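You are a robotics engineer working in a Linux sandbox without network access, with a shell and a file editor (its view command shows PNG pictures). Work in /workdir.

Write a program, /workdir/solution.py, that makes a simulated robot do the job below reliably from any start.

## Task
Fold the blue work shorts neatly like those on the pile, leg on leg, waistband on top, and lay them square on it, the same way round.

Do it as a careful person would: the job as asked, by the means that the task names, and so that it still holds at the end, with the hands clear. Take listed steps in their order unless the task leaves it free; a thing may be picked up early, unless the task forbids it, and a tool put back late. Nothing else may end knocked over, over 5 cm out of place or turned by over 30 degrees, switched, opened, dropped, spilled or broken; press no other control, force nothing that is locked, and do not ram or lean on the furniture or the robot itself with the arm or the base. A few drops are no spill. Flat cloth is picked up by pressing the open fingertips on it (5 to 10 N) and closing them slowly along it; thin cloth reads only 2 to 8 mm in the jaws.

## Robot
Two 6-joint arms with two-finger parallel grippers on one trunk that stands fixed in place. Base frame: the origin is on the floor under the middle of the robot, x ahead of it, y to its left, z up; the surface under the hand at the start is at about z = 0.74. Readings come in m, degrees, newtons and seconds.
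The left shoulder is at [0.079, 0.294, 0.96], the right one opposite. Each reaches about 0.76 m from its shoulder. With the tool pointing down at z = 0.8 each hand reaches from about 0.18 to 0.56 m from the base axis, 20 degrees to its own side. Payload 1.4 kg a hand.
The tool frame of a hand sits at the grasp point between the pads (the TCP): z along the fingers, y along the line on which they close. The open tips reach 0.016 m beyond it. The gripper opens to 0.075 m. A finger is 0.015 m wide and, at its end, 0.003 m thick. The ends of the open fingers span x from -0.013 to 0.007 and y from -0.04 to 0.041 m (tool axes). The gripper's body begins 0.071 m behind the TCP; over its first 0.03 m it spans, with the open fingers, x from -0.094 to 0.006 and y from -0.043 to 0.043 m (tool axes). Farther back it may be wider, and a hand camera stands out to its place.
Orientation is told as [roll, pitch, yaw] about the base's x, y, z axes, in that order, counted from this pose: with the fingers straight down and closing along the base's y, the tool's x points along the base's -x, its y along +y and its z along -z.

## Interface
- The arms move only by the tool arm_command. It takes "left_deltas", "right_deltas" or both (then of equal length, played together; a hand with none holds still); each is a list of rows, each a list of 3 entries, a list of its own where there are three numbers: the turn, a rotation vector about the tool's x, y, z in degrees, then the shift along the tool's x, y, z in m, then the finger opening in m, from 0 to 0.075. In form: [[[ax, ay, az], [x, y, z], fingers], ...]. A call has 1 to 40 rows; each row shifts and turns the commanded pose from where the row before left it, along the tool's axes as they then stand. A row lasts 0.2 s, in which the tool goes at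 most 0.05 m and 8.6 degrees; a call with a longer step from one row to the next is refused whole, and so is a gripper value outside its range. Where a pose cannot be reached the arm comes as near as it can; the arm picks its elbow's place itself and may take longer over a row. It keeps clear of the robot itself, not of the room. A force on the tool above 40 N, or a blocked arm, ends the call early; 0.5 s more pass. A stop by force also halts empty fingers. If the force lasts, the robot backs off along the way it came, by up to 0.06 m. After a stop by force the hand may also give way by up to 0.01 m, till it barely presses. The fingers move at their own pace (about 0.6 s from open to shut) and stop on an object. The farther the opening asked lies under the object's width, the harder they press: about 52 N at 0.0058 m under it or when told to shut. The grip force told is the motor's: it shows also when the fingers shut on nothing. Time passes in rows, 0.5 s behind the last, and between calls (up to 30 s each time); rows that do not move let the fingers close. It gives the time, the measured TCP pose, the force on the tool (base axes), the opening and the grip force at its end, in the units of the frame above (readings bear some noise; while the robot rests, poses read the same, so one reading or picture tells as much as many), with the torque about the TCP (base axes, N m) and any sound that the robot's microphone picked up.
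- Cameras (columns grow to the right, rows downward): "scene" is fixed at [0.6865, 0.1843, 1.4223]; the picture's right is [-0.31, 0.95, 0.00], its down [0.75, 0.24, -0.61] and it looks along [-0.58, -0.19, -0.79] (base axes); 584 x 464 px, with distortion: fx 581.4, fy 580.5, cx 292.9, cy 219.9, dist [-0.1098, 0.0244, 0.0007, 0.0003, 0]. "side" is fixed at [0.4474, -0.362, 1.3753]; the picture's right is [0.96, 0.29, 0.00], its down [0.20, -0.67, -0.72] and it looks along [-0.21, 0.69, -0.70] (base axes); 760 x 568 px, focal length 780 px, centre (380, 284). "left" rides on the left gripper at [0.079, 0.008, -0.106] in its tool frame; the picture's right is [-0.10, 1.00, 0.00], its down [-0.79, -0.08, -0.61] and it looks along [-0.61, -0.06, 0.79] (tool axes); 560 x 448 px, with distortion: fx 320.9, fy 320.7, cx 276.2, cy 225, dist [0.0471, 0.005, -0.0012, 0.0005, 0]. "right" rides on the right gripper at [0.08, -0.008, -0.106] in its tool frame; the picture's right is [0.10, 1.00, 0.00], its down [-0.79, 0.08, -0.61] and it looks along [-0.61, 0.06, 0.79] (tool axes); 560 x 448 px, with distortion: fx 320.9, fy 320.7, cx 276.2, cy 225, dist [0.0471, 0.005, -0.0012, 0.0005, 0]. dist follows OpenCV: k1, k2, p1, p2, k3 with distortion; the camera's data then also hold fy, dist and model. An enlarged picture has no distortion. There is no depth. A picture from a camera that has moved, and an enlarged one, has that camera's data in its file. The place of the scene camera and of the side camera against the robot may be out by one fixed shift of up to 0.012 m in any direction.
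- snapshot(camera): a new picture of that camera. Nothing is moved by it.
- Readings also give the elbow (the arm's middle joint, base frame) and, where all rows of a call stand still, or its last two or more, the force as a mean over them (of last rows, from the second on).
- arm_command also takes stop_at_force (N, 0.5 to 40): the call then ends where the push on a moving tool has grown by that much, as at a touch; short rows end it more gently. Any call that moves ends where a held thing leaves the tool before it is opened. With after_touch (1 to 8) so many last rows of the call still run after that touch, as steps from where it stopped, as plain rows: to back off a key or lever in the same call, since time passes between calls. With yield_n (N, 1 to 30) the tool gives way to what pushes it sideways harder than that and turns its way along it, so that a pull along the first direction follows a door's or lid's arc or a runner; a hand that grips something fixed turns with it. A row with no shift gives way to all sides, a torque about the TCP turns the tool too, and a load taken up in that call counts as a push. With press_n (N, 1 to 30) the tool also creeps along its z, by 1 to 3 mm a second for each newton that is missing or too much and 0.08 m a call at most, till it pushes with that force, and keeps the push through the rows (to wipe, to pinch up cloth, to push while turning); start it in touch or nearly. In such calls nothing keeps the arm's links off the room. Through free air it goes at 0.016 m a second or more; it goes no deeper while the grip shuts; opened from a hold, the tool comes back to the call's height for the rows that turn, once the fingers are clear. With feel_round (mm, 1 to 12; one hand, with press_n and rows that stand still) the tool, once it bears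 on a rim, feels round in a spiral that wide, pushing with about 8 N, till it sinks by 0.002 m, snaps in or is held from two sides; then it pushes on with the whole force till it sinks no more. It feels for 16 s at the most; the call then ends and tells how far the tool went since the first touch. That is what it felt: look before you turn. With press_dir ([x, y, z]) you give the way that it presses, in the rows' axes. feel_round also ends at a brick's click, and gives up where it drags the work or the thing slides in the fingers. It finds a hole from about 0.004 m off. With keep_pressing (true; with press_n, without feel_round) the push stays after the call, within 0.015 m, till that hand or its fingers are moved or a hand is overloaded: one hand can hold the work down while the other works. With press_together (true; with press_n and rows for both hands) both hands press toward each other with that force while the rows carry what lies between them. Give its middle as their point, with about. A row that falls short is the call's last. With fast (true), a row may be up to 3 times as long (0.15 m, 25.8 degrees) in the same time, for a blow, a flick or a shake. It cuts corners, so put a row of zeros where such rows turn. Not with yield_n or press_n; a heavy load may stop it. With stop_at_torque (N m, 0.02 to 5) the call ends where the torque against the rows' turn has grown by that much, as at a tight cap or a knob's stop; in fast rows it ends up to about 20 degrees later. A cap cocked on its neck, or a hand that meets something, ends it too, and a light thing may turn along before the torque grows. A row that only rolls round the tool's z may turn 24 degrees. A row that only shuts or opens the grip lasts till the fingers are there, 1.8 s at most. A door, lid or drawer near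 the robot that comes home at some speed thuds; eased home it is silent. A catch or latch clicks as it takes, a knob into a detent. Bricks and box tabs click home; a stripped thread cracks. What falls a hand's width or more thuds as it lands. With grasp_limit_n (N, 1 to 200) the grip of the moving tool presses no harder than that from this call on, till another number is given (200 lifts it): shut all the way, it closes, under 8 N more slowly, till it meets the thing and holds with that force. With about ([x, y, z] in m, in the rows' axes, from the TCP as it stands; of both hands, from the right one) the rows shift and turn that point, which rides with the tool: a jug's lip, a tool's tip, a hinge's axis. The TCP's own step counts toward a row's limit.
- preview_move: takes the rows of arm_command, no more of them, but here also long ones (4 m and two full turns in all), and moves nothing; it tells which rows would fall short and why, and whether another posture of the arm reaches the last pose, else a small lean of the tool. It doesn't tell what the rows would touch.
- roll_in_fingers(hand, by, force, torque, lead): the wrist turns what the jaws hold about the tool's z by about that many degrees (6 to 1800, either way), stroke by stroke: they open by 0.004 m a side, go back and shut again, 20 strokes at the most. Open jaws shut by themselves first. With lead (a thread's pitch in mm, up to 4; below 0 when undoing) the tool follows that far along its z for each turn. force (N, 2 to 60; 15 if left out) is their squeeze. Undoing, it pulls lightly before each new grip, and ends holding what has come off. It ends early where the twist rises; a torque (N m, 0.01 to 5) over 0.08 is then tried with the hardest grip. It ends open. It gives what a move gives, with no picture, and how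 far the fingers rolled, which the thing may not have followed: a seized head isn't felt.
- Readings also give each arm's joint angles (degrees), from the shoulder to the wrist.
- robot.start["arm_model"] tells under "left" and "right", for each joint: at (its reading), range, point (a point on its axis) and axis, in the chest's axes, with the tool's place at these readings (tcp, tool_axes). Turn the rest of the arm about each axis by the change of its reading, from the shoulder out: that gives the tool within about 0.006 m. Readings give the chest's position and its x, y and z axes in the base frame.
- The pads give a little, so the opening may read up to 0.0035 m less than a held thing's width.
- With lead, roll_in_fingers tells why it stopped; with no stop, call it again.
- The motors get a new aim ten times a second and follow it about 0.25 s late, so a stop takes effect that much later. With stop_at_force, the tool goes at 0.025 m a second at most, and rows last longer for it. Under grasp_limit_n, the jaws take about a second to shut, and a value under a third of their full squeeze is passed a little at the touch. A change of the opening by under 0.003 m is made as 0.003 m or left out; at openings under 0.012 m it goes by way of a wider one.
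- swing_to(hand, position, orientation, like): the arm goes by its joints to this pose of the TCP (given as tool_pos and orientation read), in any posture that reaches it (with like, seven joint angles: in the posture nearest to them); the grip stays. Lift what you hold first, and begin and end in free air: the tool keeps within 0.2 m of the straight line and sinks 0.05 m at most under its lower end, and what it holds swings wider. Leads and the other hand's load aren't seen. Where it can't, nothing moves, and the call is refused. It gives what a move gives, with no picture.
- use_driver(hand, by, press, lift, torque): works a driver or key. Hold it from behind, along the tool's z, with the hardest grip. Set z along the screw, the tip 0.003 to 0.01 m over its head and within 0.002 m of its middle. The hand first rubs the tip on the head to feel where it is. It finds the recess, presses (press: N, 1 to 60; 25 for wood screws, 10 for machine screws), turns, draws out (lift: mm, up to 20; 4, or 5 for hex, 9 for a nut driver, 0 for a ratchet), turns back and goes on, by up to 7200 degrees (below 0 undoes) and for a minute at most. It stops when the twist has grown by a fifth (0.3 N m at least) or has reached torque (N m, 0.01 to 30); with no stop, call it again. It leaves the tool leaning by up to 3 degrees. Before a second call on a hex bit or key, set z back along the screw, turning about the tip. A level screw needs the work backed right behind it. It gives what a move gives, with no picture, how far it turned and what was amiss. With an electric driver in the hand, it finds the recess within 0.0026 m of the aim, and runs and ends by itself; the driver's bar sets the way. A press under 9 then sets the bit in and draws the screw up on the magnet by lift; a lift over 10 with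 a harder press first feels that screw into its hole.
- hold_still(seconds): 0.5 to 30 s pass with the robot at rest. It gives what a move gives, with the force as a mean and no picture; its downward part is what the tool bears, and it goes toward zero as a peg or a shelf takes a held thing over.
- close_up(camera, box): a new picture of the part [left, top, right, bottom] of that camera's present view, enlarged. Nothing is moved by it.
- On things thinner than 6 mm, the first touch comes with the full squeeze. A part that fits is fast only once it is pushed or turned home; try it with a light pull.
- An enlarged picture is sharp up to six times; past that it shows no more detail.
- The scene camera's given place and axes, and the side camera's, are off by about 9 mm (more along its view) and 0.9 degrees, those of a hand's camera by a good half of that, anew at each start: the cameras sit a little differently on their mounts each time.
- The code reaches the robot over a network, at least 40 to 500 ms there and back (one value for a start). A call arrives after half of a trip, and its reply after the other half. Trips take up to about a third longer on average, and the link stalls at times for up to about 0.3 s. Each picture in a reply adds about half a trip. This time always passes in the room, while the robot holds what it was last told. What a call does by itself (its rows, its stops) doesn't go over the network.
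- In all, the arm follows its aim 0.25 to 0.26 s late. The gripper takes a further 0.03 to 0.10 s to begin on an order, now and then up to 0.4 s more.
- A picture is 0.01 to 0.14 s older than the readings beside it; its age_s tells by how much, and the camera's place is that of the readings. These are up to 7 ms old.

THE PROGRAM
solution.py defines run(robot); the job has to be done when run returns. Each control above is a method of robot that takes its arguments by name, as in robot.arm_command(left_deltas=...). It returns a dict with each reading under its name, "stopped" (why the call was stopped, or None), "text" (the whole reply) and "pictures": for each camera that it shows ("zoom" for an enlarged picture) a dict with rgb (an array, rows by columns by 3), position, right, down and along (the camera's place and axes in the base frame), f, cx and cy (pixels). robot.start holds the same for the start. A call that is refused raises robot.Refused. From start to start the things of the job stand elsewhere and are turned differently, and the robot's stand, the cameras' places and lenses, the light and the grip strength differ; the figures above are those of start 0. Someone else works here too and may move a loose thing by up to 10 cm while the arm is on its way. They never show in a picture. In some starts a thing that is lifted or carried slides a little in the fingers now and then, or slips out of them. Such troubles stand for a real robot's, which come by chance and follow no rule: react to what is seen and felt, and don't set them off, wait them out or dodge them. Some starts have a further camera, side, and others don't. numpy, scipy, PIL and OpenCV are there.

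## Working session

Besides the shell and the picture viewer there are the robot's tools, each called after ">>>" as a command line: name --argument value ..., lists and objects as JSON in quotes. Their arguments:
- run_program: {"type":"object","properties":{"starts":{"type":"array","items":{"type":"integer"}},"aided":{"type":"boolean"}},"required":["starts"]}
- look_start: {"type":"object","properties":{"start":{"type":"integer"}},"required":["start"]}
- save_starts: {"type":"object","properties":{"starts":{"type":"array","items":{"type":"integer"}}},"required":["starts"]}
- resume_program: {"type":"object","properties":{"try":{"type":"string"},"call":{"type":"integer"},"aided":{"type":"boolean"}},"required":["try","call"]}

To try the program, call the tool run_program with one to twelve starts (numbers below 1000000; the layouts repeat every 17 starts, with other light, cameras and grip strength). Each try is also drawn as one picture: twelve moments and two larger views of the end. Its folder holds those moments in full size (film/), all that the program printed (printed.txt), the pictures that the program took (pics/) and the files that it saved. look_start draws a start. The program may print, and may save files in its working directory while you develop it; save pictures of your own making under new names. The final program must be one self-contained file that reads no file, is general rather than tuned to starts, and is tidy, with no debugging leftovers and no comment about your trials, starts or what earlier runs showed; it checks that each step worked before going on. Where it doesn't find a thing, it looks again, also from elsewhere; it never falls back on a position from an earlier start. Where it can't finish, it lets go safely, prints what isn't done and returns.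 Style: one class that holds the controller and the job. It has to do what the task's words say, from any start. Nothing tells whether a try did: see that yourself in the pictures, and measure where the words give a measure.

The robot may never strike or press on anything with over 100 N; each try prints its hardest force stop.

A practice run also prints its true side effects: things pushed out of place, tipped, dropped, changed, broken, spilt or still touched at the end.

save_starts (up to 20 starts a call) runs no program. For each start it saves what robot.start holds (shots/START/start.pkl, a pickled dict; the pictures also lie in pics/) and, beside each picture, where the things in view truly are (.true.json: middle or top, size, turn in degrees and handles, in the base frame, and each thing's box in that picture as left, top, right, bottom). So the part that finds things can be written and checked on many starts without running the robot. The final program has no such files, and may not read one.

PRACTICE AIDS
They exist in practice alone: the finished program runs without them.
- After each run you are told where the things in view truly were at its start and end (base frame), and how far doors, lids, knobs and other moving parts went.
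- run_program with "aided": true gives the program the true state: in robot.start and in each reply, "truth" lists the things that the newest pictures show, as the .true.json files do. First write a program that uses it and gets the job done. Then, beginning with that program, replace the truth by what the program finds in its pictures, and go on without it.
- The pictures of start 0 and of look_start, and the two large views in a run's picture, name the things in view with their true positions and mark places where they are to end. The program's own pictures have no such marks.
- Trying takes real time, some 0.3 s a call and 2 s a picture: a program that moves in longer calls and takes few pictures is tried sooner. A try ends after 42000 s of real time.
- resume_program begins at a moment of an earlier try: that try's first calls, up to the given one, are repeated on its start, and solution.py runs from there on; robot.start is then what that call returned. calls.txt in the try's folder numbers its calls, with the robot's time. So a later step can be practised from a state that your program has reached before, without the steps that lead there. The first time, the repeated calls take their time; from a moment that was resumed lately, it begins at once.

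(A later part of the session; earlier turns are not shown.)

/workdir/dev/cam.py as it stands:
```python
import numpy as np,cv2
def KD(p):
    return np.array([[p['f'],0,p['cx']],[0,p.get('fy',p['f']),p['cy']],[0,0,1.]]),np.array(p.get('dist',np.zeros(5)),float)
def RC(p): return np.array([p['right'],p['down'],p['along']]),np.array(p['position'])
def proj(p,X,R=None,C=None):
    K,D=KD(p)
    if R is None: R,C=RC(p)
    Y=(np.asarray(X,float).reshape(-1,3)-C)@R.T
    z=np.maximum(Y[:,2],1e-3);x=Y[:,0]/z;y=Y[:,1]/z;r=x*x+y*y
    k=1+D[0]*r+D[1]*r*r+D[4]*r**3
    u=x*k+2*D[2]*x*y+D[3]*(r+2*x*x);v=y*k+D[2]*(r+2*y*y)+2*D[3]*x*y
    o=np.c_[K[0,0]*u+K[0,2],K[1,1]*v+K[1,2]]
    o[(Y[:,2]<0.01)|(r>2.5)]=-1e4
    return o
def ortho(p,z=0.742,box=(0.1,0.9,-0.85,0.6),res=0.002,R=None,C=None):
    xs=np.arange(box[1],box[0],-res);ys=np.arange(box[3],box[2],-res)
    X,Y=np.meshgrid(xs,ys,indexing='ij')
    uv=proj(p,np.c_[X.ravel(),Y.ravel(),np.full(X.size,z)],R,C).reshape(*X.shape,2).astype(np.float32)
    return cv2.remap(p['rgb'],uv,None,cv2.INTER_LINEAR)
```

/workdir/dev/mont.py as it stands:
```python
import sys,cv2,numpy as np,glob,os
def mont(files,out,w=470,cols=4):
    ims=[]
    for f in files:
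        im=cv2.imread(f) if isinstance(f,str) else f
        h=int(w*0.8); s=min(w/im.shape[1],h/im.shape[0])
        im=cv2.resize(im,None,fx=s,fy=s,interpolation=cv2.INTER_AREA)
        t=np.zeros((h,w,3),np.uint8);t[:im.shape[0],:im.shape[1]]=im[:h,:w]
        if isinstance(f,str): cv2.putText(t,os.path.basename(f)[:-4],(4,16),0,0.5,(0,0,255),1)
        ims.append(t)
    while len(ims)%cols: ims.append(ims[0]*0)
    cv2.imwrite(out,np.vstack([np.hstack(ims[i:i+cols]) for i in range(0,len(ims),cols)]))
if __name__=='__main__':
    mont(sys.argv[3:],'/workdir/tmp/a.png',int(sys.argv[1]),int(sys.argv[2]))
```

>>> run_program --starts '[0,5,7,8,2,11,15,16,14,4,9,6]' --aided true

```text
start 0: the program ran to its end; ended at 20 s after 12 calls; force stops 0; side effects: work shorts is still touched; picture: runs/009_start0/film.png
truly, at the start (base frame, m): blue work shorts middle [0.433, 0.09, 0.743], its own corners (two of the hem, then the upper outer ends) [[0.195, 0.407, 0.746], [0.195, -0.227, 0.746], [0.675, -0.108, 0.747], [0.674, 0.285, 0.751]], the middle of its top edge [0.675, 0.09, 0.742], 100% lying open; yellow duster middle [0.342, 0.558, 0.756], its own corners [[0.371, 0.53, 0.743], [0.343, 0.424, 0.741], [0.267, 0.576, 0.766], [0.403, 0.657, 0.741]], 28% lying open; folded blue shorts middle [0.419, -0.413, 0.764], turned -84.0 degrees; folded blue shorts middle [0.424, -0.407, 0.748], turned -87.0 degrees
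truly, at the end (base frame, m): blue work shorts middle [0.448, 0.086, 0.743], its own corners (two of the hem, then the upper outer ends) [[0.217, 0.395, 0.744], [0.225, -0.224, 0.744], [0.694, -0.076, 0.746], [0.687, 0.245, 0.751]], the middle of its top edge [0.672, 0.094, 0.778], 95% lying open
STOP empty

start 5: the program ran to its end; ended at 37 s after 28 calls; force stops 0; side effects: none; picture: runs/009_start5/film.png
truly, at the start (base frame, m): blue work shorts middle [0.433, 0.09, 0.743], its own corners (two of the hem, then the upper outer ends) [[0.195, 0.407, 0.746], [0.195, -0.227, 0.746], [0.675, -0.108, 0.747], [0.674, 0.285, 0.751]], the middle of its top edge [0.675, 0.09, 0.742], 100% lying open; folded blue shorts middle [0.342, -0.403, 0.764], turned -84.0 degrees; folded blue shorts middle [0.347, -0.396, 0.748], turned -87.0 degrees; yellow duster middle [0.342, 0.558, 0.756], its own corners [[0.371, 0.53, 0.743], [0.343, 0.424, 0.741], [0.267, 0.576, 0.766], [0.403, 0.657, 0.741]], 28% lying open
truly, at the end (base frame, m): blue work shorts middle [0.463, 0.032, 0.75], its own corners (two of the hem, then the upper outer ends) [[0.253, -0.156, 0.759], [0.308, -0.196, 0.742], [0.718, 0.051, 0.745], [0.597, 0.134, 0.741]], the middle of its top edge [0.647, 0.221, 0.744], 56% lying open; folded blue shorts middle [0.342, -0.403, 0.764], turned -84.0 degrees; folded blue shorts middle [0.347, -0.396, 0.748], turned -87.0 degrees; yellow duster middle [0.342, 0.558, 0.756], its own corners [[0.371, 0.53, 0.743], [0.343, 0.424, 0.741], [0.267, 0.576, 0.766], [0.403, 0.657, 0.741]], 28% lying open
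STOP halves

start 7: the program ran to its end; ended at 37 s after 28 calls; force stops 0; side effects: none; picture: runs/009_start7/film.png
truly, at the start (base frame, m): blue work shorts middle [0.433, 0.09, 0.743], its own corners (two of the hem, then the upper outer ends) [[0.195, 0.407, 0.746], [0.195, -0.227, 0.746], [0.675, -0.108, 0.747], [0.674, 0.285, 0.751]], the middle of its top edge [0.675, 0.09, 0.742], 100% lying open; folded blue shorts middle [0.407, -0.406, 0.764], turned -89.0 degrees; folded blue shorts middle [0.412, -0.4, 0.748], turned -91.0 degrees; yellow duster middle [0.342, 0.558, 0.756], its own corners [[0.371, 0.53, 0.743], [0.343, 0.424, 0.741], [0.268, 0.576, 0.766], [0.403, 0.657, 0.741]], 28% lying open
truly, at the end (base frame, m): blue work shorts middle [0.437, 0.022, 0.749], its own corners (two of the hem, then the upper outer ends) [[0.283, -0.028, 0.742], [0.229, -0.114, 0.742], [0.655, -0.001, 0.752], [0.68, 0.052, 0.746]], the middle of its top edge [0.63, 0.186, 0.759], 47% lying open; folded blue shorts middle [0.407, -0.406, 0.764], turned -89.0 degrees; folded blue shorts middle [0.412, -0.4, 0.748], turned -91.0 degrees; yellow duster middle [0.342, 0.558, 0.756], its own corners [[0.371, 0.53, 0.743], [0.343, 0.424, 0.741], [0.268, 0.576, 0.766], [0.403, 0.657, 0.741]], 28% lying open
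STOP halves

start 8: the program ran to its end; ended at 28 s after 13 calls; force stops 0; side effects: work shorts is still touched; picture: runs/009_start8/film.png
truly, at the start (base frame, m): blue work shorts middle [0.433, 0.04, 0.743], its own corners (two of the hem, then the upper outer ends) [[0.195, 0.357, 0.746], [0.195, -0.277, 0.746], [0.675, -0.158, 0.747], [0.674, 0.235, 0.751]], the middle of its top edge [0.675, 0.04, 0.742], 100% lying open; yellow duster middle [0.342, 0.508, 0.756], its own corners [[0.371, 0.48, 0.743], [0.343, 0.374, 0.741], [0.268, 0.526, 0.766], [0.403, 0.607, 0.741]], 28% lying open; folded blue shorts middle [0.416, -0.457, 0.764], turned -93.0 degrees; folded blue shorts middle [0.422, -0.451, 0.748], turned -95.0 degrees
truly, at the end (base frame, m): blue work shorts middle [0.442, 0.046, 0.743], its own corners (two of the hem, then the upper outer ends) [[0.222, 0.356, 0.744], [0.194, -0.244, 0.744], [0.675, -0.137, 0.746], [0.69, 0.203, 0.753]], the middle of its top edge [0.671, 0.036, 0.767], 96% lying open
STOP empty

start 2: the program ran to its end; ended at 35 s after 14 calls; force stops 0; side effects: work shorts is still touched; picture: runs/009_start2/film.png
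truly, at the start (base frame, m): blue work shorts middle [0.433, -0.01, 0.743], its own corners (two of the hem, then the upper outer ends) [[0.195, 0.307, 0.746], [0.195, -0.327, 0.746], [0.675, -0.208, 0.747], [0.674, 0.185, 0.751]], the middle of its top edge [0.675, -0.01, 0.742], 100% lying open; folded blue shorts middle [0.365, -0.507, 0.764], turned -89.0 degrees; folded blue shorts middle [0.37, -0.5, 0.748], turned -92.0 degrees
truly, at the end (base frame, m): blue work shorts middle [0.446, -0.006, 0.743], its own corners (two of the hem, then the upper outer ends) [[0.234, 0.307, 0.745], [0.195, -0.295, 0.744], [0.675, -0.183, 0.746], [0.698, 0.143, 0.753]], the middle of its top edge [0.671, -0.036, 0.744], 95% lying open
STOP empty

start 11: the program ran to its end; ended at 28 s after 15 calls; force stops 0; side effects: work shorts is still touched; picture: runs/009_start11/film.png
truly, at the start (base frame, m): blue work shorts middle [0.433, -0.01, 0.743], its own corners (two of the hem, then the upper outer ends) [[0.195, 0.307, 0.746], [0.195, -0.327, 0.746], [0.675, -0.208, 0.747], [0.674, 0.185, 0.751]], the middle of its top edge [0.675, -0.01, 0.742], 100% lying open; yellow duster middle [0.342, 0.458, 0.756], its own corners [[0.371, 0.43, 0.743], [0.343, 0.324, 0.741], [0.268, 0.476, 0.766], [0.403, 0.557, 0.741]], 28% lying open; folded blue shorts middle [0.394, -0.508, 0.764], turned -94.0 degrees; folded blue shorts middle [0.4, -0.502, 0.748], turned -97.0 degrees
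truly, at the end (base frame, m): blue work shorts middle [0.439, -0.005, 0.743], its own corners (two of the hem, then the upper outer ends) [[0.199, 0.279, 0.744], [0.188, -0.274, 0.744], [0.672, -0.192, 0.747], [0.675, 0.16, 0.756]], the middle of its top edge [0.681, -0.011, 0.746], 94% lying open
STOP empty

start 15: the program ran to its end; ended at 39 s after 14 calls; force stops 0; side effects: work shorts is still touched; picture: runs/009_start15/film.png
truly, at the start (base frame, m): blue work shorts middle [0.433, -0.01, 0.743], its own corners (two of the hem, then the upper outer ends) [[0.195, 0.307, 0.746], [0.195, -0.327, 0.746], [0.675, -0.208, 0.747], [0.674, 0.185, 0.751]], the middle of its top edge [0.675, -0.01, 0.742], 100% lying open; yellow duster middle [0.342, 0.458, 0.756], its own corners [[0.371, 0.43, 0.743], [0.343, 0.324, 0.741], [0.268, 0.476, 0.766], [0.403, 0.557, 0.741]], 28% lying open; folded blue shorts middle [0.33, -0.514, 0.764], turned -93.0 degrees; folded blue shorts middle [0.336, -0.509, 0.748], turned -96.0 degrees
truly, at the end (base frame, m): blue work shorts middle [0.443, -0.011, 0.747], its own corners (two of the hem, then the upper outer ends) [[0.203, 0.29, 0.744], [0.233, -0.33, 0.743], [0.695, -0.154, 0.747], [0.677, 0.155, 0.752]], the middle of its top edge [0.667, 0.0, 0.798], 95% lying open
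STOP lift

start 16: the program ran to its end; ended at 26 s after 13 calls; force stops 0; side effects: work shorts is still touched; picture: runs/009_start16/film.png
truly, at the start (base frame, m): blue work shorts middle [0.433, -0.01, 0.743], its own corners (two of the hem, then the upper outer ends) [[0.195, 0.307, 0.746], [0.195, -0.327, 0.746], [0.675, -0.208, 0.747], [0.674, 0.185, 0.751]], the middle of its top edge [0.675, -0.01, 0.742], 100% lying open; yellow duster middle [0.342, 0.458, 0.756], its own corners [[0.371, 0.43, 0.743], [0.343, 0.324, 0.741], [0.268, 0.476, 0.766], [0.403, 0.557, 0.741]], 28% lying open; folded blue shorts middle [0.345, -0.505, 0.764], turned -88.0 degrees; folded blue shorts middle [0.35, -0.498, 0.748], turned -91.0 degrees
truly, at the end (base frame, m): blue work shorts middle [0.448, -0.016, 0.743], its own corners (two of the hem, then the upper outer ends) [[0.204, 0.27, 0.744], [0.211, -0.296, 0.744], [0.691, -0.189, 0.746], [0.681, 0.148, 0.752]], the middle of its top edge [0.683, -0.011, 0.767], 93% lying open
STOP empty

start 14: the program ran to its end; ended at 26 s after 22 calls; force stops 0; side effects: work shorts is still touched; picture: runs/009_start14/film.png
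truly, at the start (base frame, m): blue work shorts middle [0.433, -0.06, 0.743], its own corners (two of the hem, then the upper outer ends) [[0.195, 0.257, 0.746], [0.195, -0.377, 0.746], [0.675, -0.258, 0.747], [0.674, 0.135, 0.751]], the middle of its top edge [0.675, -0.06, 0.742], 100% lying open; yellow duster middle [0.342, 0.408, 0.756], its own corners [[0.371, 0.38, 0.743], [0.343, 0.274, 0.741], [0.267, 0.426, 0.766], [0.403, 0.507, 0.741]], 28% lying open; folded blue shorts middle [0.383, -0.551, 0.764], turned -85.0 degrees; folded blue shorts middle [0.387, -0.544, 0.748], turned -87.0 degrees
truly, at the end (base frame, m): blue work shorts middle [0.415, -0.077, 0.743], its own corners (two of the hem, then the upper outer ends) [[0.15, 0.203, 0.744], [0.194, -0.381, 0.742], [0.67, -0.249, 0.745], [0.636, 0.122, 0.751]], the middle of its top edge [0.655, -0.056, 0.742], 98% lying open
STOP empty

start 4: the program ran to its end; ended at 23 s after 14 calls; force stops 0; side effects: work shorts is still touched; picture: runs/009_start4/film.png
truly, at the start (base frame, m): blue work shorts middle [0.433, -0.11, 0.743], its own corners (two of the hem, then the upper outer ends) [[0.195, 0.207, 0.746], [0.195, -0.427, 0.746], [0.675, -0.308, 0.747], [0.674, 0.085, 0.751]], the middle of its top edge [0.675, -0.11, 0.742], 100% lying open; yellow duster middle [0.342, 0.358, 0.756], its own corners [[0.371, 0.33, 0.743], [0.343, 0.224, 0.741], [0.268, 0.376, 0.766], [0.403, 0.457, 0.741]], 28% lying open; folded blue shorts middle [0.406, -0.617, 0.764], turned -92.0 degrees; folded blue shorts middle [0.411, -0.611, 0.748], turned -94.0 degrees
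truly, at the end (base frame, m): blue work shorts middle [0.41, -0.094, 0.742], its own corners (two of the hem, then the upper outer ends) [[0.191, 0.213, 0.742], [0.158, -0.386, 0.743], [0.63, -0.3, 0.745], [0.665, 0.076, 0.75]], the middle of its top edge [0.648, -0.115, 0.742], 98% lying open
STOP hover

start 9: the program ran to its end; ended at 38 s after 20 calls; force stops 0; side effects: work shorts is still touched; picture: runs/009_start9/film.png
truly, at the start (base frame, m): blue work shorts middle [0.483, 0.09, 0.743], its own corners (two of the hem, then the upper outer ends) [[0.245, 0.407, 0.746], [0.245, -0.227, 0.746], [0.725, -0.108, 0.747], [0.724, 0.285, 0.751]], the middle of its top edge [0.725, 0.09, 0.742], 100% lying open; folded blue shorts middle [0.404, -0.414, 0.764], turned -85.0 degrees; folded blue shorts middle [0.409, -0.408, 0.748], turned -88.0 degrees
truly, at the end (base frame, m): blue work shorts middle [0.427, 0.073, 0.743], its own corners (two of the hem, then the upper outer ends) [[0.169, 0.348, 0.703], [0.238, -0.232, 0.742], [0.697, -0.067, 0.745], [0.63, 0.262, 0.753]], the middle of its top edge [0.643, 0.104, 0.768], 93% lying open
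STOP empty

start 6: the program ran to its end; ended at 37 s after 20 calls; force stops 0; side effects: work shorts is still touched; picture: runs/009_start6/film.png
truly, at the start (base frame, m): blue work shorts middle [0.533, 0.09, 0.743], its own corners (two of the hem, then the upper outer ends) [[0.295, 0.407, 0.746], [0.295, -0.227, 0.746], [0.775, -0.108, 0.747], [0.774, 0.285, 0.751]], the middle of its top edge [0.775, 0.09, 0.742], 100% lying open; folded blue shorts middle [0.426, -0.422, 0.764], turned -90.0 degrees; folded blue shorts middle [0.432, -0.416, 0.748], turned -93.0 degrees
truly, at the end (base frame, m): blue work shorts middle [0.432, 0.102, 0.739], its own corners (two of the hem, then the upper outer ends) [[0.277, 0.411, 0.742], [0.232, -0.154, 0.635], [0.623, -0.1, 0.745], [0.68, 0.272, 0.749]], the middle of its top edge [0.654, 0.079, 0.742], 82% lying open
STOP empty
```

```bash
cd /workdir; for n in 0 5 7 8 2 11 15 16 14 4 9 6; do grep -E "variant|gap|shut|lift|hang|lay|pull|!|STOP" runs/009_start$n/log.txt | sed -E 's/ wall=[0-9]+//; s/  +/ /g; s/; the commanded.*//' | cut -c1-200; done
```

```text
variant 0 0.08 7 both
gap 0.07600000000000003 0.13150000000000006
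#10 shut t=19.7 | [0.627 0.087 0.748] [-1. -0. 43.] F[-9. 2. 10.] w0.0060 10 | [0.276 0.116 0.746] [-1. 3. -5.] F[1. 1. 9.] w0.0000 37 
STOP empty
variant 5 0.11 7 both
gap 0.06300000000000001 0.11100000000000006
#10 shut t=20.3 | [0.63 0.084 0.754] [-4. -1. 46.] F[-8. 1. 12.] w0.0040 59 | [0.309 0.091 0.744] [-0. 1. 5.] F[ 2. -1. 10.] w0.0029 12 
#13 lift t=22.4 | [0.618 0.07 0.827] [ 3. -7. 41.] F[ 0. 1. -4.] w0.0038 59 | [0.309 0.042 0.831] [4. 0. 6.] F[ 4. 6. -2.] w0.0023 8 
#15 hang t=25.7 | [ 0.617 -0.046 1.057] [ 27. -39. 53.] F[-1. -1. -1.] w0.0038 59 | [ 0.355 -0.214 1.065] [32. -5. 15.] F[5. 4. 2.] w0.0023 8 
#20 lay t=31.2 | [0.601 0.185 0.758] [ 14. -30. 41.] F[-2. -1. 3.] w0.0038 59 | [0.284 0.113 0.755] [15. -9. 3.] F[-2. -9. 2.] w0.0025 9 
STOP halves
variant 7 0.14 7 both
gap 0.06850000000000002 0.11050000000000006
#10 shut t=20.5 | [0.634 0.09 0.748] [-1. 0. 44.] F[-8. 3. 9.] w0.0046 7 | [0.344 0.091 0.745] [-1. 0. 13.] F[ 1. -1. 10.] w0.0019 54 
#13 lift t=22.5 | [0.62 0.071 0.826] [ 4. -7. 40.] F[ 6. -2. -3.] w0.0034 55 | [0.339 0.042 0.832] [ 5. 1. 14.] F[ 3. 6. -1.] w0.0019 55 
#15 hang t=25.7 | [ 0.592 -0.054 1.057] [ 29. -38. 49.] F[ 7. -7. 2.] w0.0034 54 | [ 0.361 -0.215 1.063] [34. -1. 16.] F[-4. -1. -6.] w0.0019 55 
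#20 lay t=31.0 | [0.581 0.182 0.758] [ 14. -26. 37.] F[-1. -2. 2.] w0.0032 56 | [0.296 0.114 0.755] [ 16. -10. 7.] F[-4. -9. 1.] w0.0019 55 
STOP halves
variant 8 0.08 7 hem
gap 0.0010000000000000078 0.05600000000000006
#10 shut t=20.7 | [0.62 0.038 0.75 ] [-1. -0. 42.] F[-7. 3. 7.] w0.0749 0 | [0.272 0.021 0.743] [ 0. -1. -4.] F[ 1. -3. 10.] w0.0000 39 
#11 shut t=25.9 | [0.628 0.034 0.749] [-1. -1. 42.] F[-10. 2. 10.] w0.0068 45 | [0.273 0.022 0.743] [ 0. -1. -4.] F[ 1. -3. 10.] w0.0000 39 
STOP empty
variant 2 0.11 7 hem
gap -0.039499999999999987 0.008500000000000056
#10 shut t=20.1 | [ 0.623 -0.012 0.744] [-0. -1. 40.] F[-6. 3. 4.] w0.0749 0 | [ 0.3 -0.026 0.743] [ 0. -2. -0.] F[ 0. -3. 9.] w0.0000 43 
#11 shut t=27.1 | [ 0.637 -0.017 0.744] [-0. -1. 41.] F[-3. 2. 5.] w0.0141 2 | [ 0.304 -0.023 0.744] [ 0. -2. 1.] F[ 0. -0. 4.] w0.0000 43 stopped in row 15 (left hand): the held thing left the tool
#12 shut t=33.1 | [ 0.636 -0.015 0.743] [-0. -1. 41.] F[-6. 1. 7.] w0.0068 24 | [ 0.305 -0.022 0.744] [ 0. -1. 1.] F[ 2. -0. 3.] w0.0000 42 
STOP empty
variant 11 0.14 7 hem
gap -0.018499999999999968 0.02400000000000007
#10 shut t=14.5 | [ 0.62 -0.013 0.753] [-1. -1. 40.] F[-6. 4. 6.] w0.0749 0 | [0.337 0.003 0.748] [-0. -0. 14.] F[-1. -2. 10.] w0.0000 40 
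#11 shut t=21.0 | [ 0.628 -0.023 0.754] [-1. -2. 41.] F[-2. -0. 4.] w0.0142 2 | [0.341 0.004 0.75 ] [-0. 0. 14.] F[ 1. -0. 2.] w0.0000 38 stopped in row 15 (left hand): the held thing left the tool
#12 shut t=26.6 | [ 0.629 -0.023 0.755] [-1. -2. 41.] F[ 2. -4. 3.] w0.0035 50 | [0.342 0.004 0.75 ] [-0. 0. 15.] F[1. 0. 2.] w0.0000 39 
 ! left hand out of reach, approached as far as the arm can: row 1 (row 1: the arm would meet the robot's body; short by 0.0 m and 0.0 degrees)
#13 shut t=27.3 | [ 0.629 -0.023 0.755] [-1. -2. 41.] F[ 3. -4. 4.] w0.0035 50 | [0.342 0.004 0.75 ] [-0. 0. 15.] F[2. 0. 3.] w0.0000 38 
 ! left hand out of reach, approached as far as the arm can: row 1 (row 1: the arm would meet the robot's body; short by 0.0 m and 0.0 degrees)
STOP empty
variant 15 0.11 4 hem
gap -0.023999999999999973 0.02450000000000007
#10 shut t=23.9 | [ 0.621 -0.012 0.746] [ 0. -0. 39.] F[-4. 2. 4.] w0.0749 0 | [0.305 0.01 0.745] [-1. 2. 1.] F[1. 3. 8.] w0.0084 12 
#11 shut t=35.7 | [ 0.631 -0.015 0.745] [ 0. -0. 41.] F[-5. 0. 8.] w0.0058 10 | [0.306 0.01 0.745] [-0. 2. 1.] F[-0. 1. 7.] w0.0082 12 
#14 lift t=39.0 | [ 0.623 -0.006 0.785] [ 1. -5. 39.] F[-0. -1. -1.] w0.0054 8 | [ 0.303 -0.016 0.794] [ 1. -0. 1.] F[ 0. -0. -0.] w0.0000 31 stopped in row 3 (right hand): the held thing left the too
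STOP lift
variant 16 0.11 11 hem
gap -0.025999999999999975 0.020500000000000067
#10 shut t=16.4 | [ 0.625 -0.014 0.75 ] [-0. -1. 41.] F[-6. 3. 8.] w0.0749 0 | [0.308 0.004 0.741] [-0. 2. 1.] F[ 4. 2. 14.] w0.0000 44 
#11 shut t=25.3 | [ 0.637 -0.019 0.748] [-0. -1. 42.] F[-1. -4. 14.] w0.0061 6 | [0.308 0.004 0.741] [-0. 2. 1.] F[ 2. 0. 13.] w0.0000 43 
STOP empty
variant 14 0.12 7 pull
gap -0.06899999999999996 -0.024499999999999925
#10 shut t=15.1 | [0.401 0.333 1.059] [-45. 5. 22.] F[-2. -1. -2.] w0.0750 0 | [ 0.314 -0.035 0.742] [-1. 3. -1.] F[ 2. 3. 11.] w0.0000 40 
#12 pull t=16.4 | [0.401 0.333 1.059] [-45. 5. 22.] F[-1. 0. -1.] w0.0750 0 | [ 0.271 -0.069 0.744] [ 0. -3. -5.] F[ 3. 1. -2.] w0.0000 40 
 ! left hand out of reach, approached as far as the arm can: row 1 (row 1: the arm is stretched; short by 0.009 m and 1.0 degrees)
 ! left hand out of reach, approached as far as the arm can: row 2 (row 2: the arm is stretched; short by 0.0 m and 0.0 degrees)
#18 shut t=23.5 | [ 0.59 -0.055 0.748] [-6. 0. 36.] F[ 2. -0. -0.] w0.0670 0 | [ 0.271 -0.07 0.744] [ 0. -3. -5.] F[ 1. 2. -2.] w0.0000 40 
 ! left hand out of reach, approached as far as the arm can: row 2 (row 2: the arm is stretched; short by 0.0 m and 0.0 degrees)
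#19 shut t=24.7 | [ 0.595 -0.059 0.753] [-6. -1. 37.] F[-1. 0. 4.] w0.0580 1 | [ 0.271 -0.07 0.744] [ 0. -3. -5.] F[ 1. 1. -2.] w0.0000 40 
 ! left hand out of reach, approached as far as the arm can: row 2 (row 2: the arm is stretched; short by 0.0 m and 0.0 degrees)
#20 shut t=25.9 | [ 0.597 -0.06 0.752] [-5. -1. 38.] F[-3. -0. 5.] w0.0493 1 | [ 0.271 -0.07 0.744] [ 0. -3. -5.] F[ 1. 2. -2.] w0.0000 40 
 ! left hand out of reach, approached as far as the arm can: row 2 (row 2: the arm is stretched; short by 0.0 m and 0.0 degrees)
STOP empty
variant 4 0.14 7 pull
gap -0.13049999999999998 -0.09099999999999994
#10 shut t=17.4 | [0.401 0.332 1.062] [-44. 5. 22.] F[-2. -2. -1.] w0.0749 0 | [ 0.33 -0.119 0.742] [ 0. -2. -1.] F[ 2. -2. 10.] w0.0000 43 
#12 pull t=19.2 | [0.401 0.332 1.062] [-44. 5. 22.] F[-2. -0. -2.] w0.0749 0 | [ 0.276 -0.101 0.745] [-0. 2. -4.] F[ 3. 2. -2.] w0.0000 43 
 ! left hand out of reach, approached as far as the arm can: row 15 (row 15: the arm is stretched; short by 0.027 m and 2.0 degrees)
STOP hover
variant 9 0.11 7 pull
gap 0.07800000000000003 0.12600000000000006
#10 shut t=17.9 | [0.401 0.331 1.061] [-45. 5. 22.] F[-2. -1. -2.] w0.0750 0 | [0.355 0.114 0.745] [-1. 3. -1.] F[-1. -0. 10.] w0.0000 43 
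#12 pull t=20.4 | [0.401 0.331 1.061] [-45. 5. 22.] F[-2. -1. -1.] w0.0750 0 | [0.275 0.084 0.746] [ 0. -2. -4.] F[-2. -4. 3.] w0.0000 43 
#18 shut t=37.4 | [0.596 0.088 0.753] [ 0. -2. 36.] F[-7. 1. 11.] w0.0074 21 | [0.276 0.084 0.746] [ 0. -2. -4.] F[ 1. -1. 4.] w0.0000 43 
STOP empty
variant 6 0.12 7 pull
gap 0.06850000000000002 0.11400000000000006
#10 shut t=18.0 | [0.4 0.33 1.059] [-45. 5. 22.] F[ 1. -0. 2.] w0.0751 0 | [0.418 0.091 0.744] [ 0. 0. 11.] F[ 3. 2. 10.] w0.0000 45 
#12 pull t=20.4 | [0.4 0.33 1.059] [-45. 5. 22.] F[1. 1. 1.] w0.0751 0 | [0.277 0.095 0.744] [-0. 1. -4.] F[5. 5. 4.] w0.0000 45 
#18 shut t=36.8 | [0.614 0.101 0.724] [ 0. -1. 35.] F[-8. 3. 10.] w0.0000 2 | [0.269 0.089 0.744] [-0. -1. -6.] F[ 0. -1. 3.] w0.0000 45 
STOP empty
```

```bash
cd /workdir; python3 dev/mont.py 400 4 runs/009_start0/pics/0{05,09,12}_right.png runs/009_start0/pics/011_left.png runs/009_start5/pics/0{09,12,14,17}_right.png runs/009_start7/pics/0{09,12,14,17}_right.png runs/009_start11/pics/0{09,15}_right.png runs/009_start16/pics/0{09,13}_right.png; ls runs/009_start5/pics/*.png | xargs -n1 basename | tr '\n' ' '
```

```text
000_left.png 000_right.png 000_scene.png 000_side.png 002_left.png 003_right.png 006_right.png 007_left.png 010_right.png 013_left.png 014_right.png 016_right.png 019_left.png 020_right.png 021_scene.png 022_side.png 024_left.png 026_right.png 030_left.png 031_right.png 032_scene.png 033_side.png [ WARN:0@0.012] global loadsave.cpp:275 findDecoder imread_('runs/009_start0/pics/005_right.png'): can't open/read file: check file path/integrity
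Traceback (most recent call last):
  File "/workdir/dev/mont.py", line 14, in <module>
    mont(sys.argv[3:],'/workdir/tmp/a.png',int(sys.argv[1]),int(sys.argv[2]))
    ~~~~^^^^^^^^^^^^^^^^^^^^^^^^^^^^^^^^^^^^^^^^^^^^^^^^^^^^^^^^^^^^^^^^^^^^^
  File "/workdir/dev/mont.py", line 6, in mont
    h=int(w*0.8); s=min(w/im.shape[1],h/im.shape[0])
                          ^^^^^^^^
AttributeError: 'NoneType' object has no attribute 'shape'
```

View /workdir/tmp/a.png

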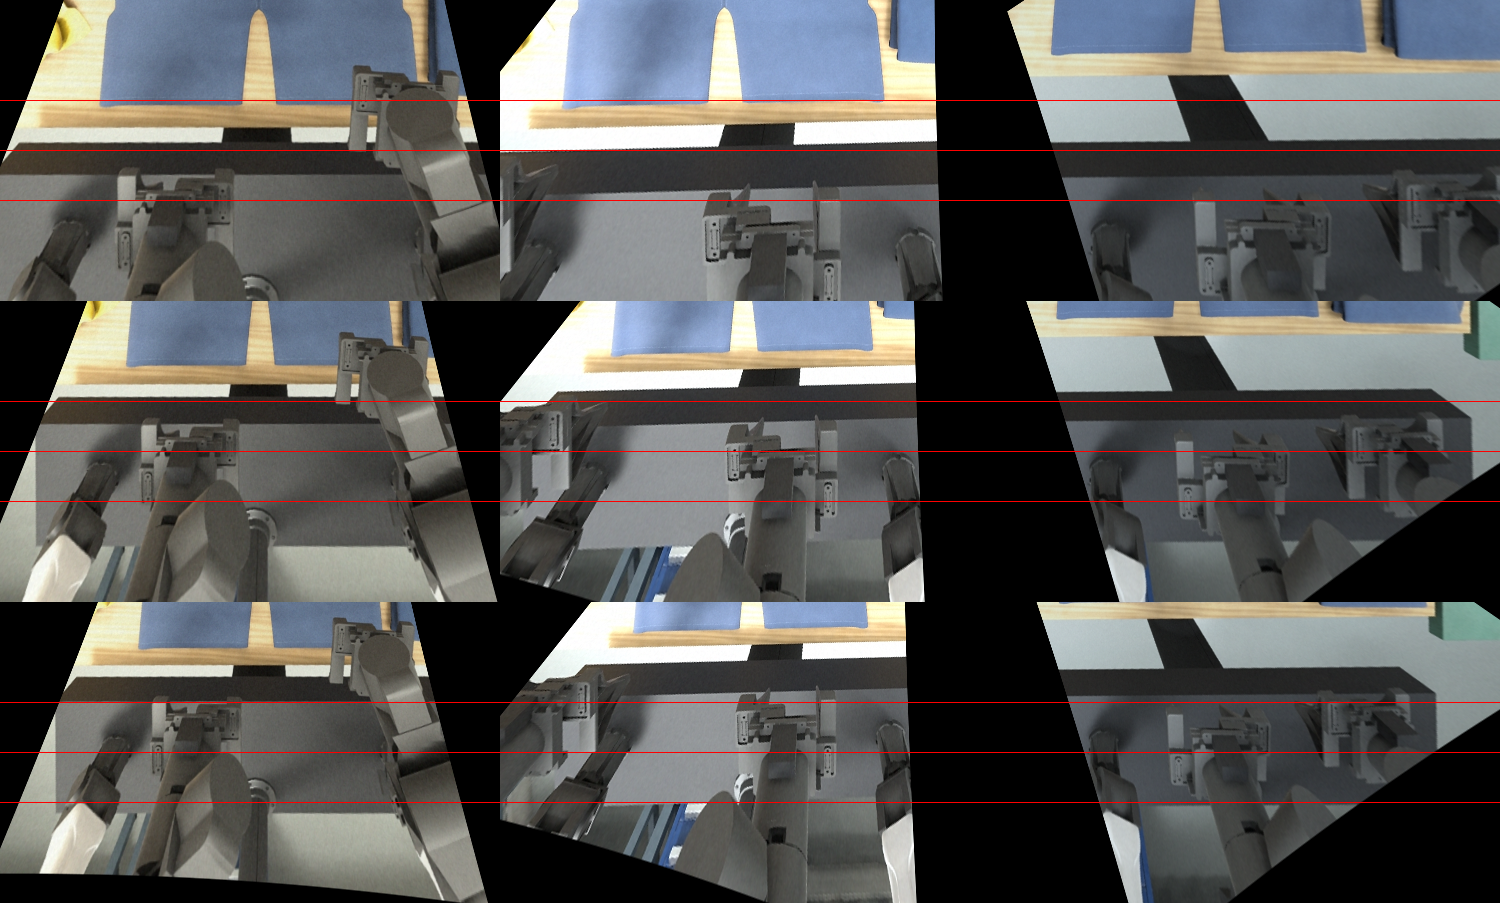

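```bash
cd /workdir; f(){ ls runs/009_start$1/pics/*_right.png | sed -n "$2"; }; python3 dev/mont.py 380 4 $(f 0 '4,5p') $(f 11 '4,5p') $(f 5 '4,7p') $(f 7 '4,7p') $(f 16 '4,5p') $(f 2 '4,5p')
```

```text
(no output)
```

View /workdir/tmp/a.png

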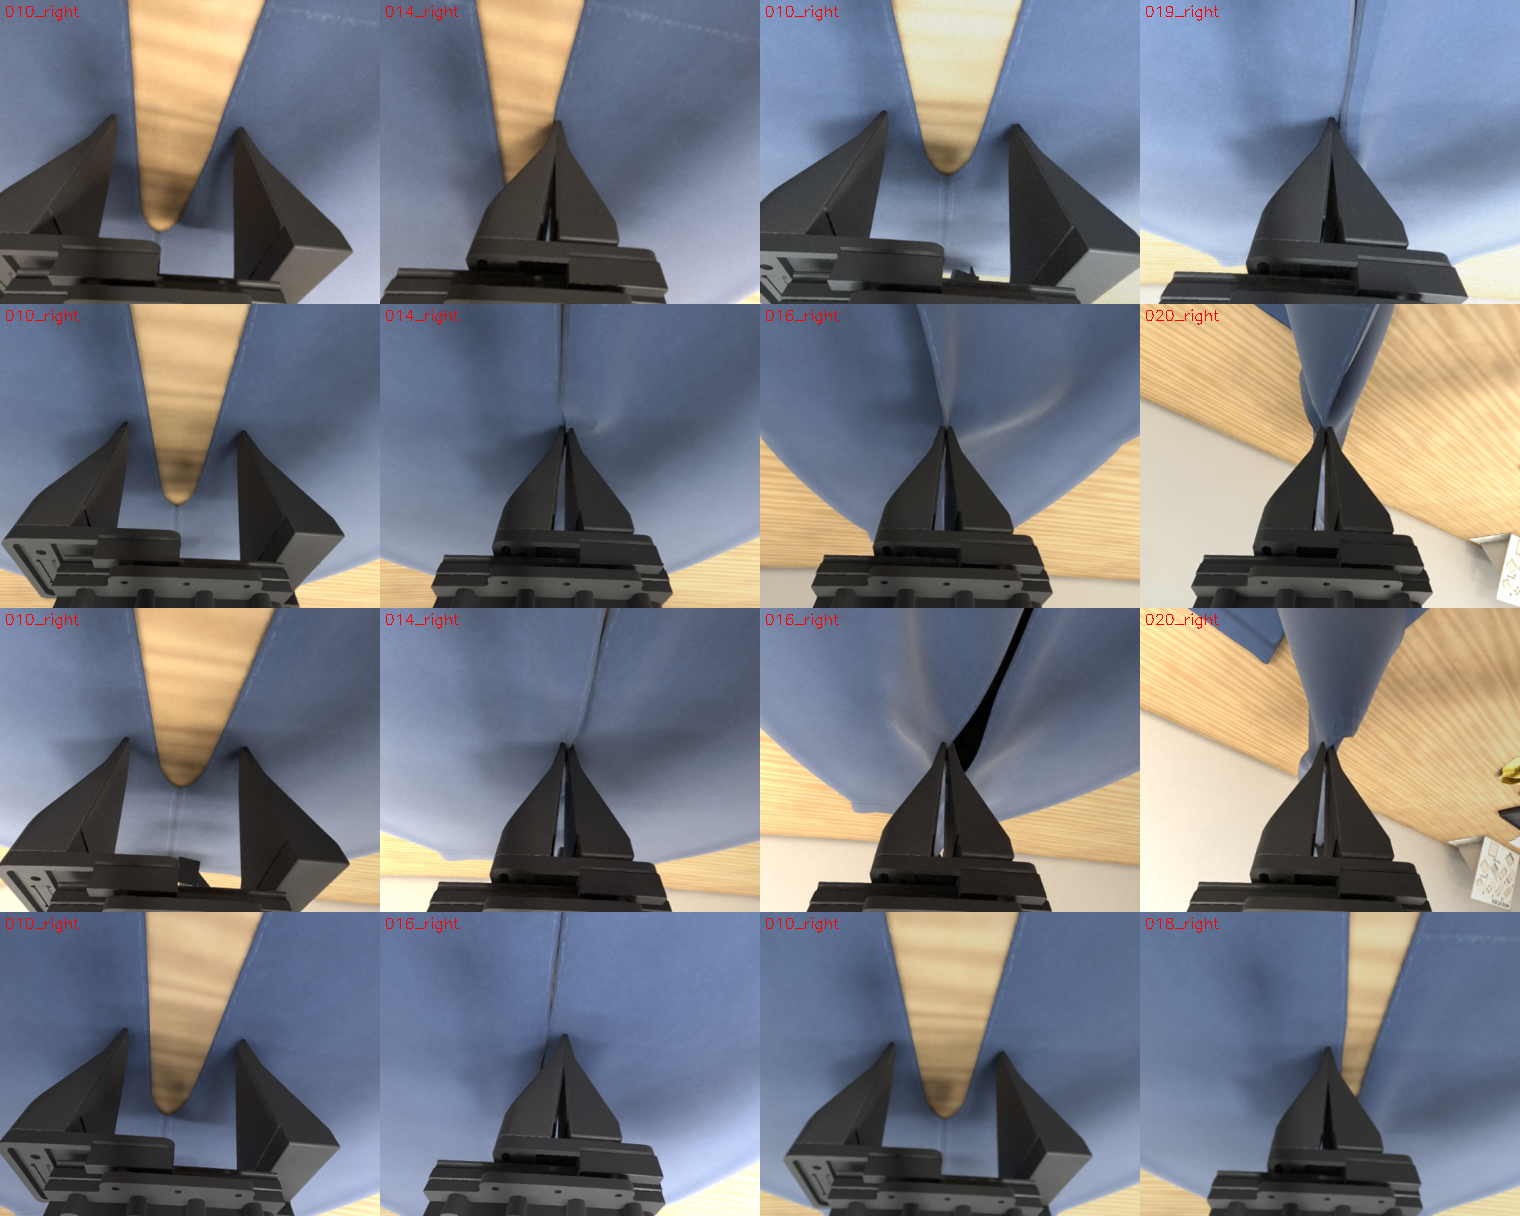

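```bash
cd /workdir; p=runs/009_start5/pics; q=runs/009_start7/pics; ls $q/*.png | xargs -n1 basename | tr '\n' ' '; python3 dev/mont.py 500 3 $p/021_scene.png $p/022_side.png $p/019_left.png $p/032_scene.png $p/033_side.png $p/031_right.png $(ls $q/*scene.png | tail -2) $(ls $q/*right.png | tail -1); grep truth runs/009_start[57]/log.txt | cut -c1-220
```

```text
000_left.png 000_right.png 000_scene.png 000_side.png 002_left.png 003_right.png 006_right.png 007_left.png 010_right.png 013_left.png 014_right.png 016_right.png 019_left.png 020_right.png 021_scene.png 022_side.png 024_left.png 025_right.png 030_left.png 031_right.png 032_scene.png 033_side.png runs/009_start5/log.txt:    truth [[0.207, 0.367, 0.743], [0.208, -0.191, 0.745], [0.685, -0.082, 0.747], [0.685, 0.247, 0.753]] neck [0.683, 0.09, 0.775] top 0.781 open 0.92 box [[0.207, 0.367], [0.208, -0.191], [0.685,
runs/009_start5/log.txt:    truth [[0.176, 0.278, 0.743], [0.211, -0.192, 0.745], [0.689, -0.07, 0.746], [0.662, 0.205, 0.752]] neck [0.672, 0.084, 0.838] top 0.846 open 0.79 box [[0.176, 0.278], [0.211, -0.192], [0.689,
runs/009_start5/log.txt:    truth [[0.346, -0.275, 0.778], [0.304, -0.203, 0.743], [0.699, -0.007, 0.889], [0.64, -0.002, 0.876]] neck [0.649, 0.002, 1.061] top 1.078 open 0.16 box [[0.296, -0.159], [0.341, -0.287], [0.6
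runs/009_start5/log.txt:    truth [[0.253, -0.156, 0.759], [0.308, -0.196, 0.742], [0.717, 0.052, 0.746], [0.598, 0.134, 0.741]] neck [0.648, 0.217, 0.759] top 0.798 open 0.55 box [[0.192, 0.093], [0.308, -0.196], [0.717
runs/009_start5/log.txt:    truth [[0.253, -0.156, 0.759], [0.308, -0.196, 0.742], [0.718, 0.051, 0.745], [0.597, 0.134, 0.741]] neck [0.647, 0.221, 0.744] top 0.798 open 0.56 box [[0.191, 0.094], [0.308, -0.196], [0.718
runs/009_start7/log.txt:    truth [[0.214, 0.383, 0.745], [0.186, -0.179, 0.744], [0.67, -0.101, 0.746], [0.688, 0.256, 0.751]] neck [0.686, 0.082, 0.749] top 0.769 open 0.95 box [[0.186, -0.179], [0.67, -0.101], [0.688,
runs/009_start7/log.txt:    truth [[0.236, 0.378, 0.745], [0.182, -0.181, 0.742], [0.667, -0.089, 0.745], [0.695, 0.198, 0.749]] neck [0.671, 0.064, 0.818] top 0.842 open 0.87 box [[0.182, -0.181], [0.667, -0.089], [0.69
runs/009_start7/log.txt:    truth [[0.278, -0.086, 0.742], [0.298, -0.212, 0.762], [0.633, -0.059, 0.862], [0.645, 0.001, 0.893]] neck [0.637, -0.032, 1.044] top 1.073 open 0.18 box [[0.278, -0.086], [0.361, -0.29], [0.6
runs/009_start7/log.txt:    truth [[0.283, -0.028, 0.742], [0.229, -0.114, 0.742], [0.655, 0.0, 0.753], [0.68, 0.052, 0.746]] neck [0.631, 0.185, 0.757] top 0.773 open 0.46 box [[0.267, 0.112], [0.206, -0.132], [0.655, 0
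runs/009_start7/log.txt:    truth [[0.283, -0.028, 0.742], [0.229, -0.114, 0.742], [0.655, -0.001, 0.752], [0.68, 0.052, 0.746]] neck [0.63, 0.186, 0.759] top 0.773 open 0.47 box [[0.267, 0.112], [0.215, -0.138], [0.655,
```

View /workdir/tmp/a.png

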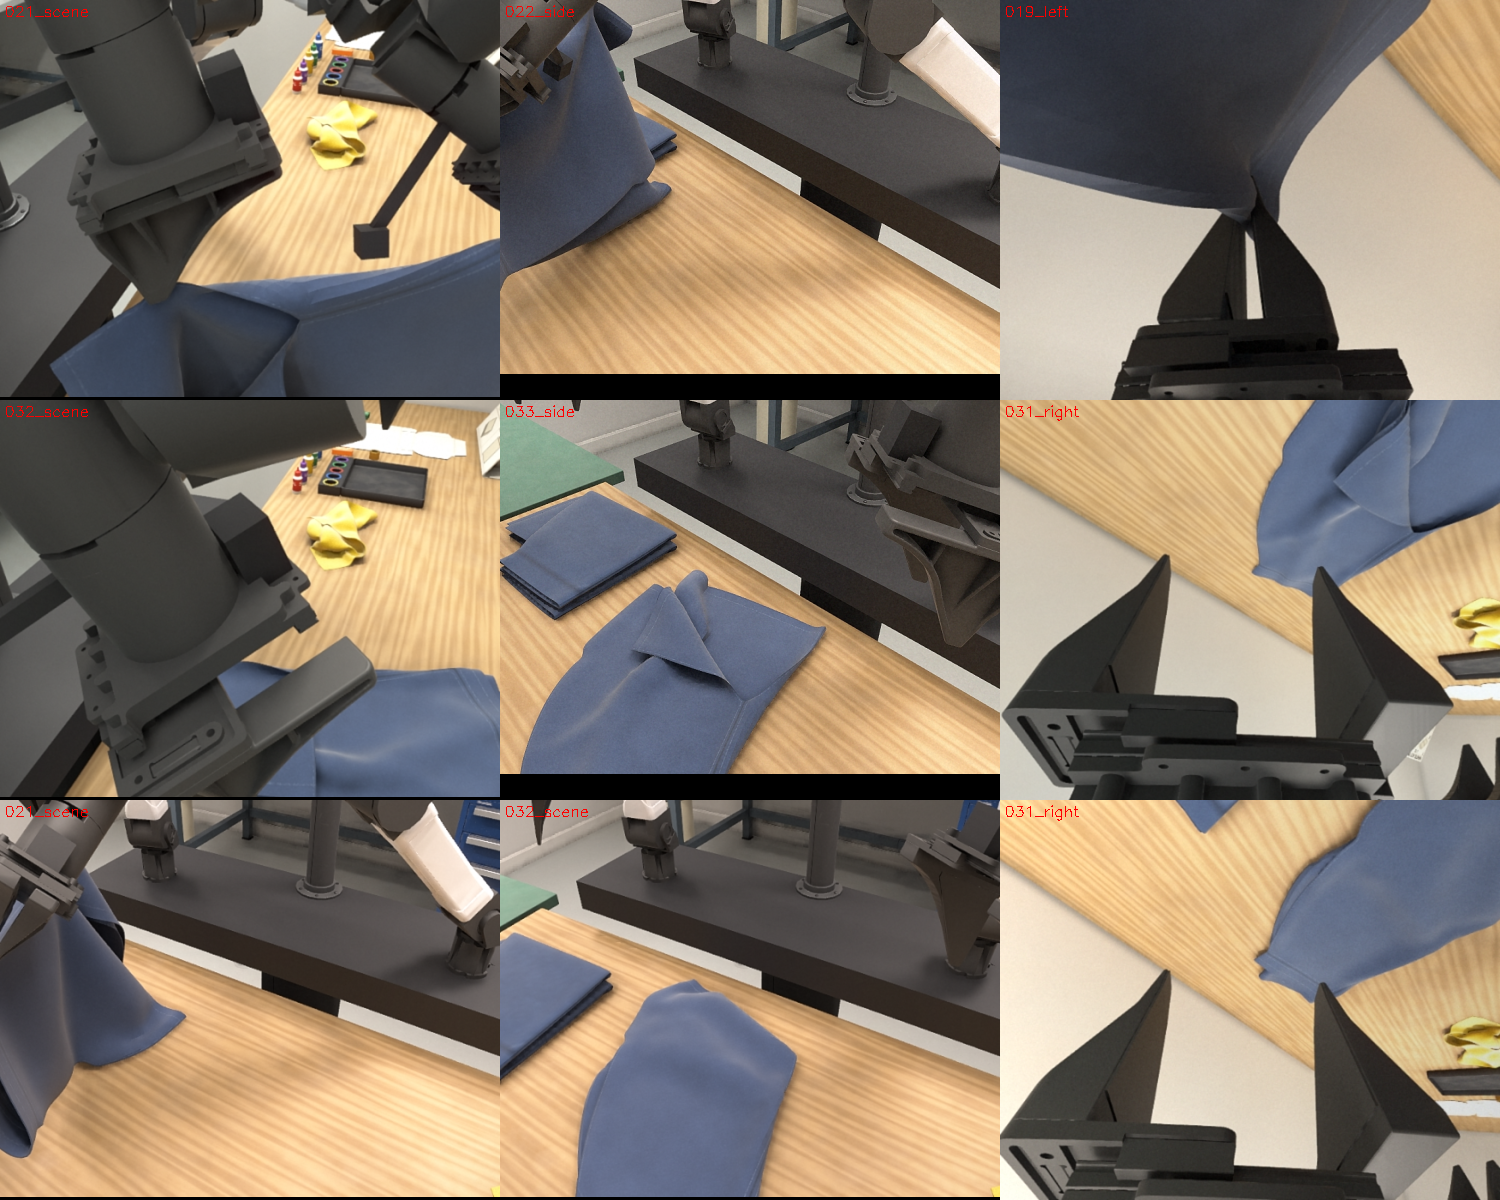

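```bash
cd /workdir; cat > dev/orth.py <<'EOF'
import sys,pickle
exec(open('/workdir/dev/core.py').read());exec(open('/workdir/dev/cam.py').read())
def grid(im,box,res):
    im=np.ascontiguousarray(im)
    for x in np.arange(np.ceil(box[0]*10)/10,box[1],0.1):
        r=int((box[1]-x)/res);im[r,::3]=(255,0,0);cv2.putText(im,'%.1f'%x,(2,r-2),0,0.4,(255,0,0),1)
    for y in np.arange(np.ceil(box[2]*10)/10,box[3],0.1):
        c=min(int((box[3]-y)/res),im.shape[1]-1);im[::3,c]=(255,0,0);cv2.putText(im,'%.1f'%y,(c+2,12),0,0.4,(255,0,0),1)
    return im
def sheet(items,box,res=0.002,cols=3,z=0.744):
    ims=[]
    for run,n in items:
        L=pickle.load(open(f'/workdir/runs/{run}/log.pkl','rb'));e=L[n]
        im=grid(ortho(e['pic'],z,box,res),box,res);cv2.putText(im,f"{run} {e['cam']} {e['n']}",(30,im.shape[0]-6),0,0.45,(255,255,0),1);ims.append(im)
    while len(ims)%cols: ims.append(ims[0]*0)
    cv2.imwrite('/workdir/tmp/a.png',np.vstack([np.hstack(ims[i:i+cols]) for i in range(0,len(ims),cols)])[...,::-1])
EOF
python3 -c "
exec(open('dev/orth.py').read())
sheet([('009_start7',i) for i in (0,1,-4,-3,-2,-1)],(0.1,0.8,-0.55,0.45))"; tail -8 runs/009_start7/calls.txt | cut -c1-150
```

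```text
21 31.1 s snapshot
22 31.2 s snapshot
23 32.7 s arm_command
24 36.4 s arm_command
25 36.5 s snapshot
26 36.9 s snapshot
27 37.0 s snapshot
28 37.1 s snapshotTraceback (most recent call last):
  File "<string>", line 3, in <module>
    sheet([('009_start7',i) for i in (0,1,-4,-3,-2,-1)],(0.1,0.8,-0.55,0.45))
    ~~~~~^^^^^^^^^^^^^^^^^^^^^^^^^^^^^^^^^^^^^^^^^^^^^^^^^^^^^^^^^^^^^^^^^^^^
  File "<string>", line 14, in sheet
  File "<string>", line 6, in grid
IndexError: index 350 is out of bounds for axis 0 with size 350
```

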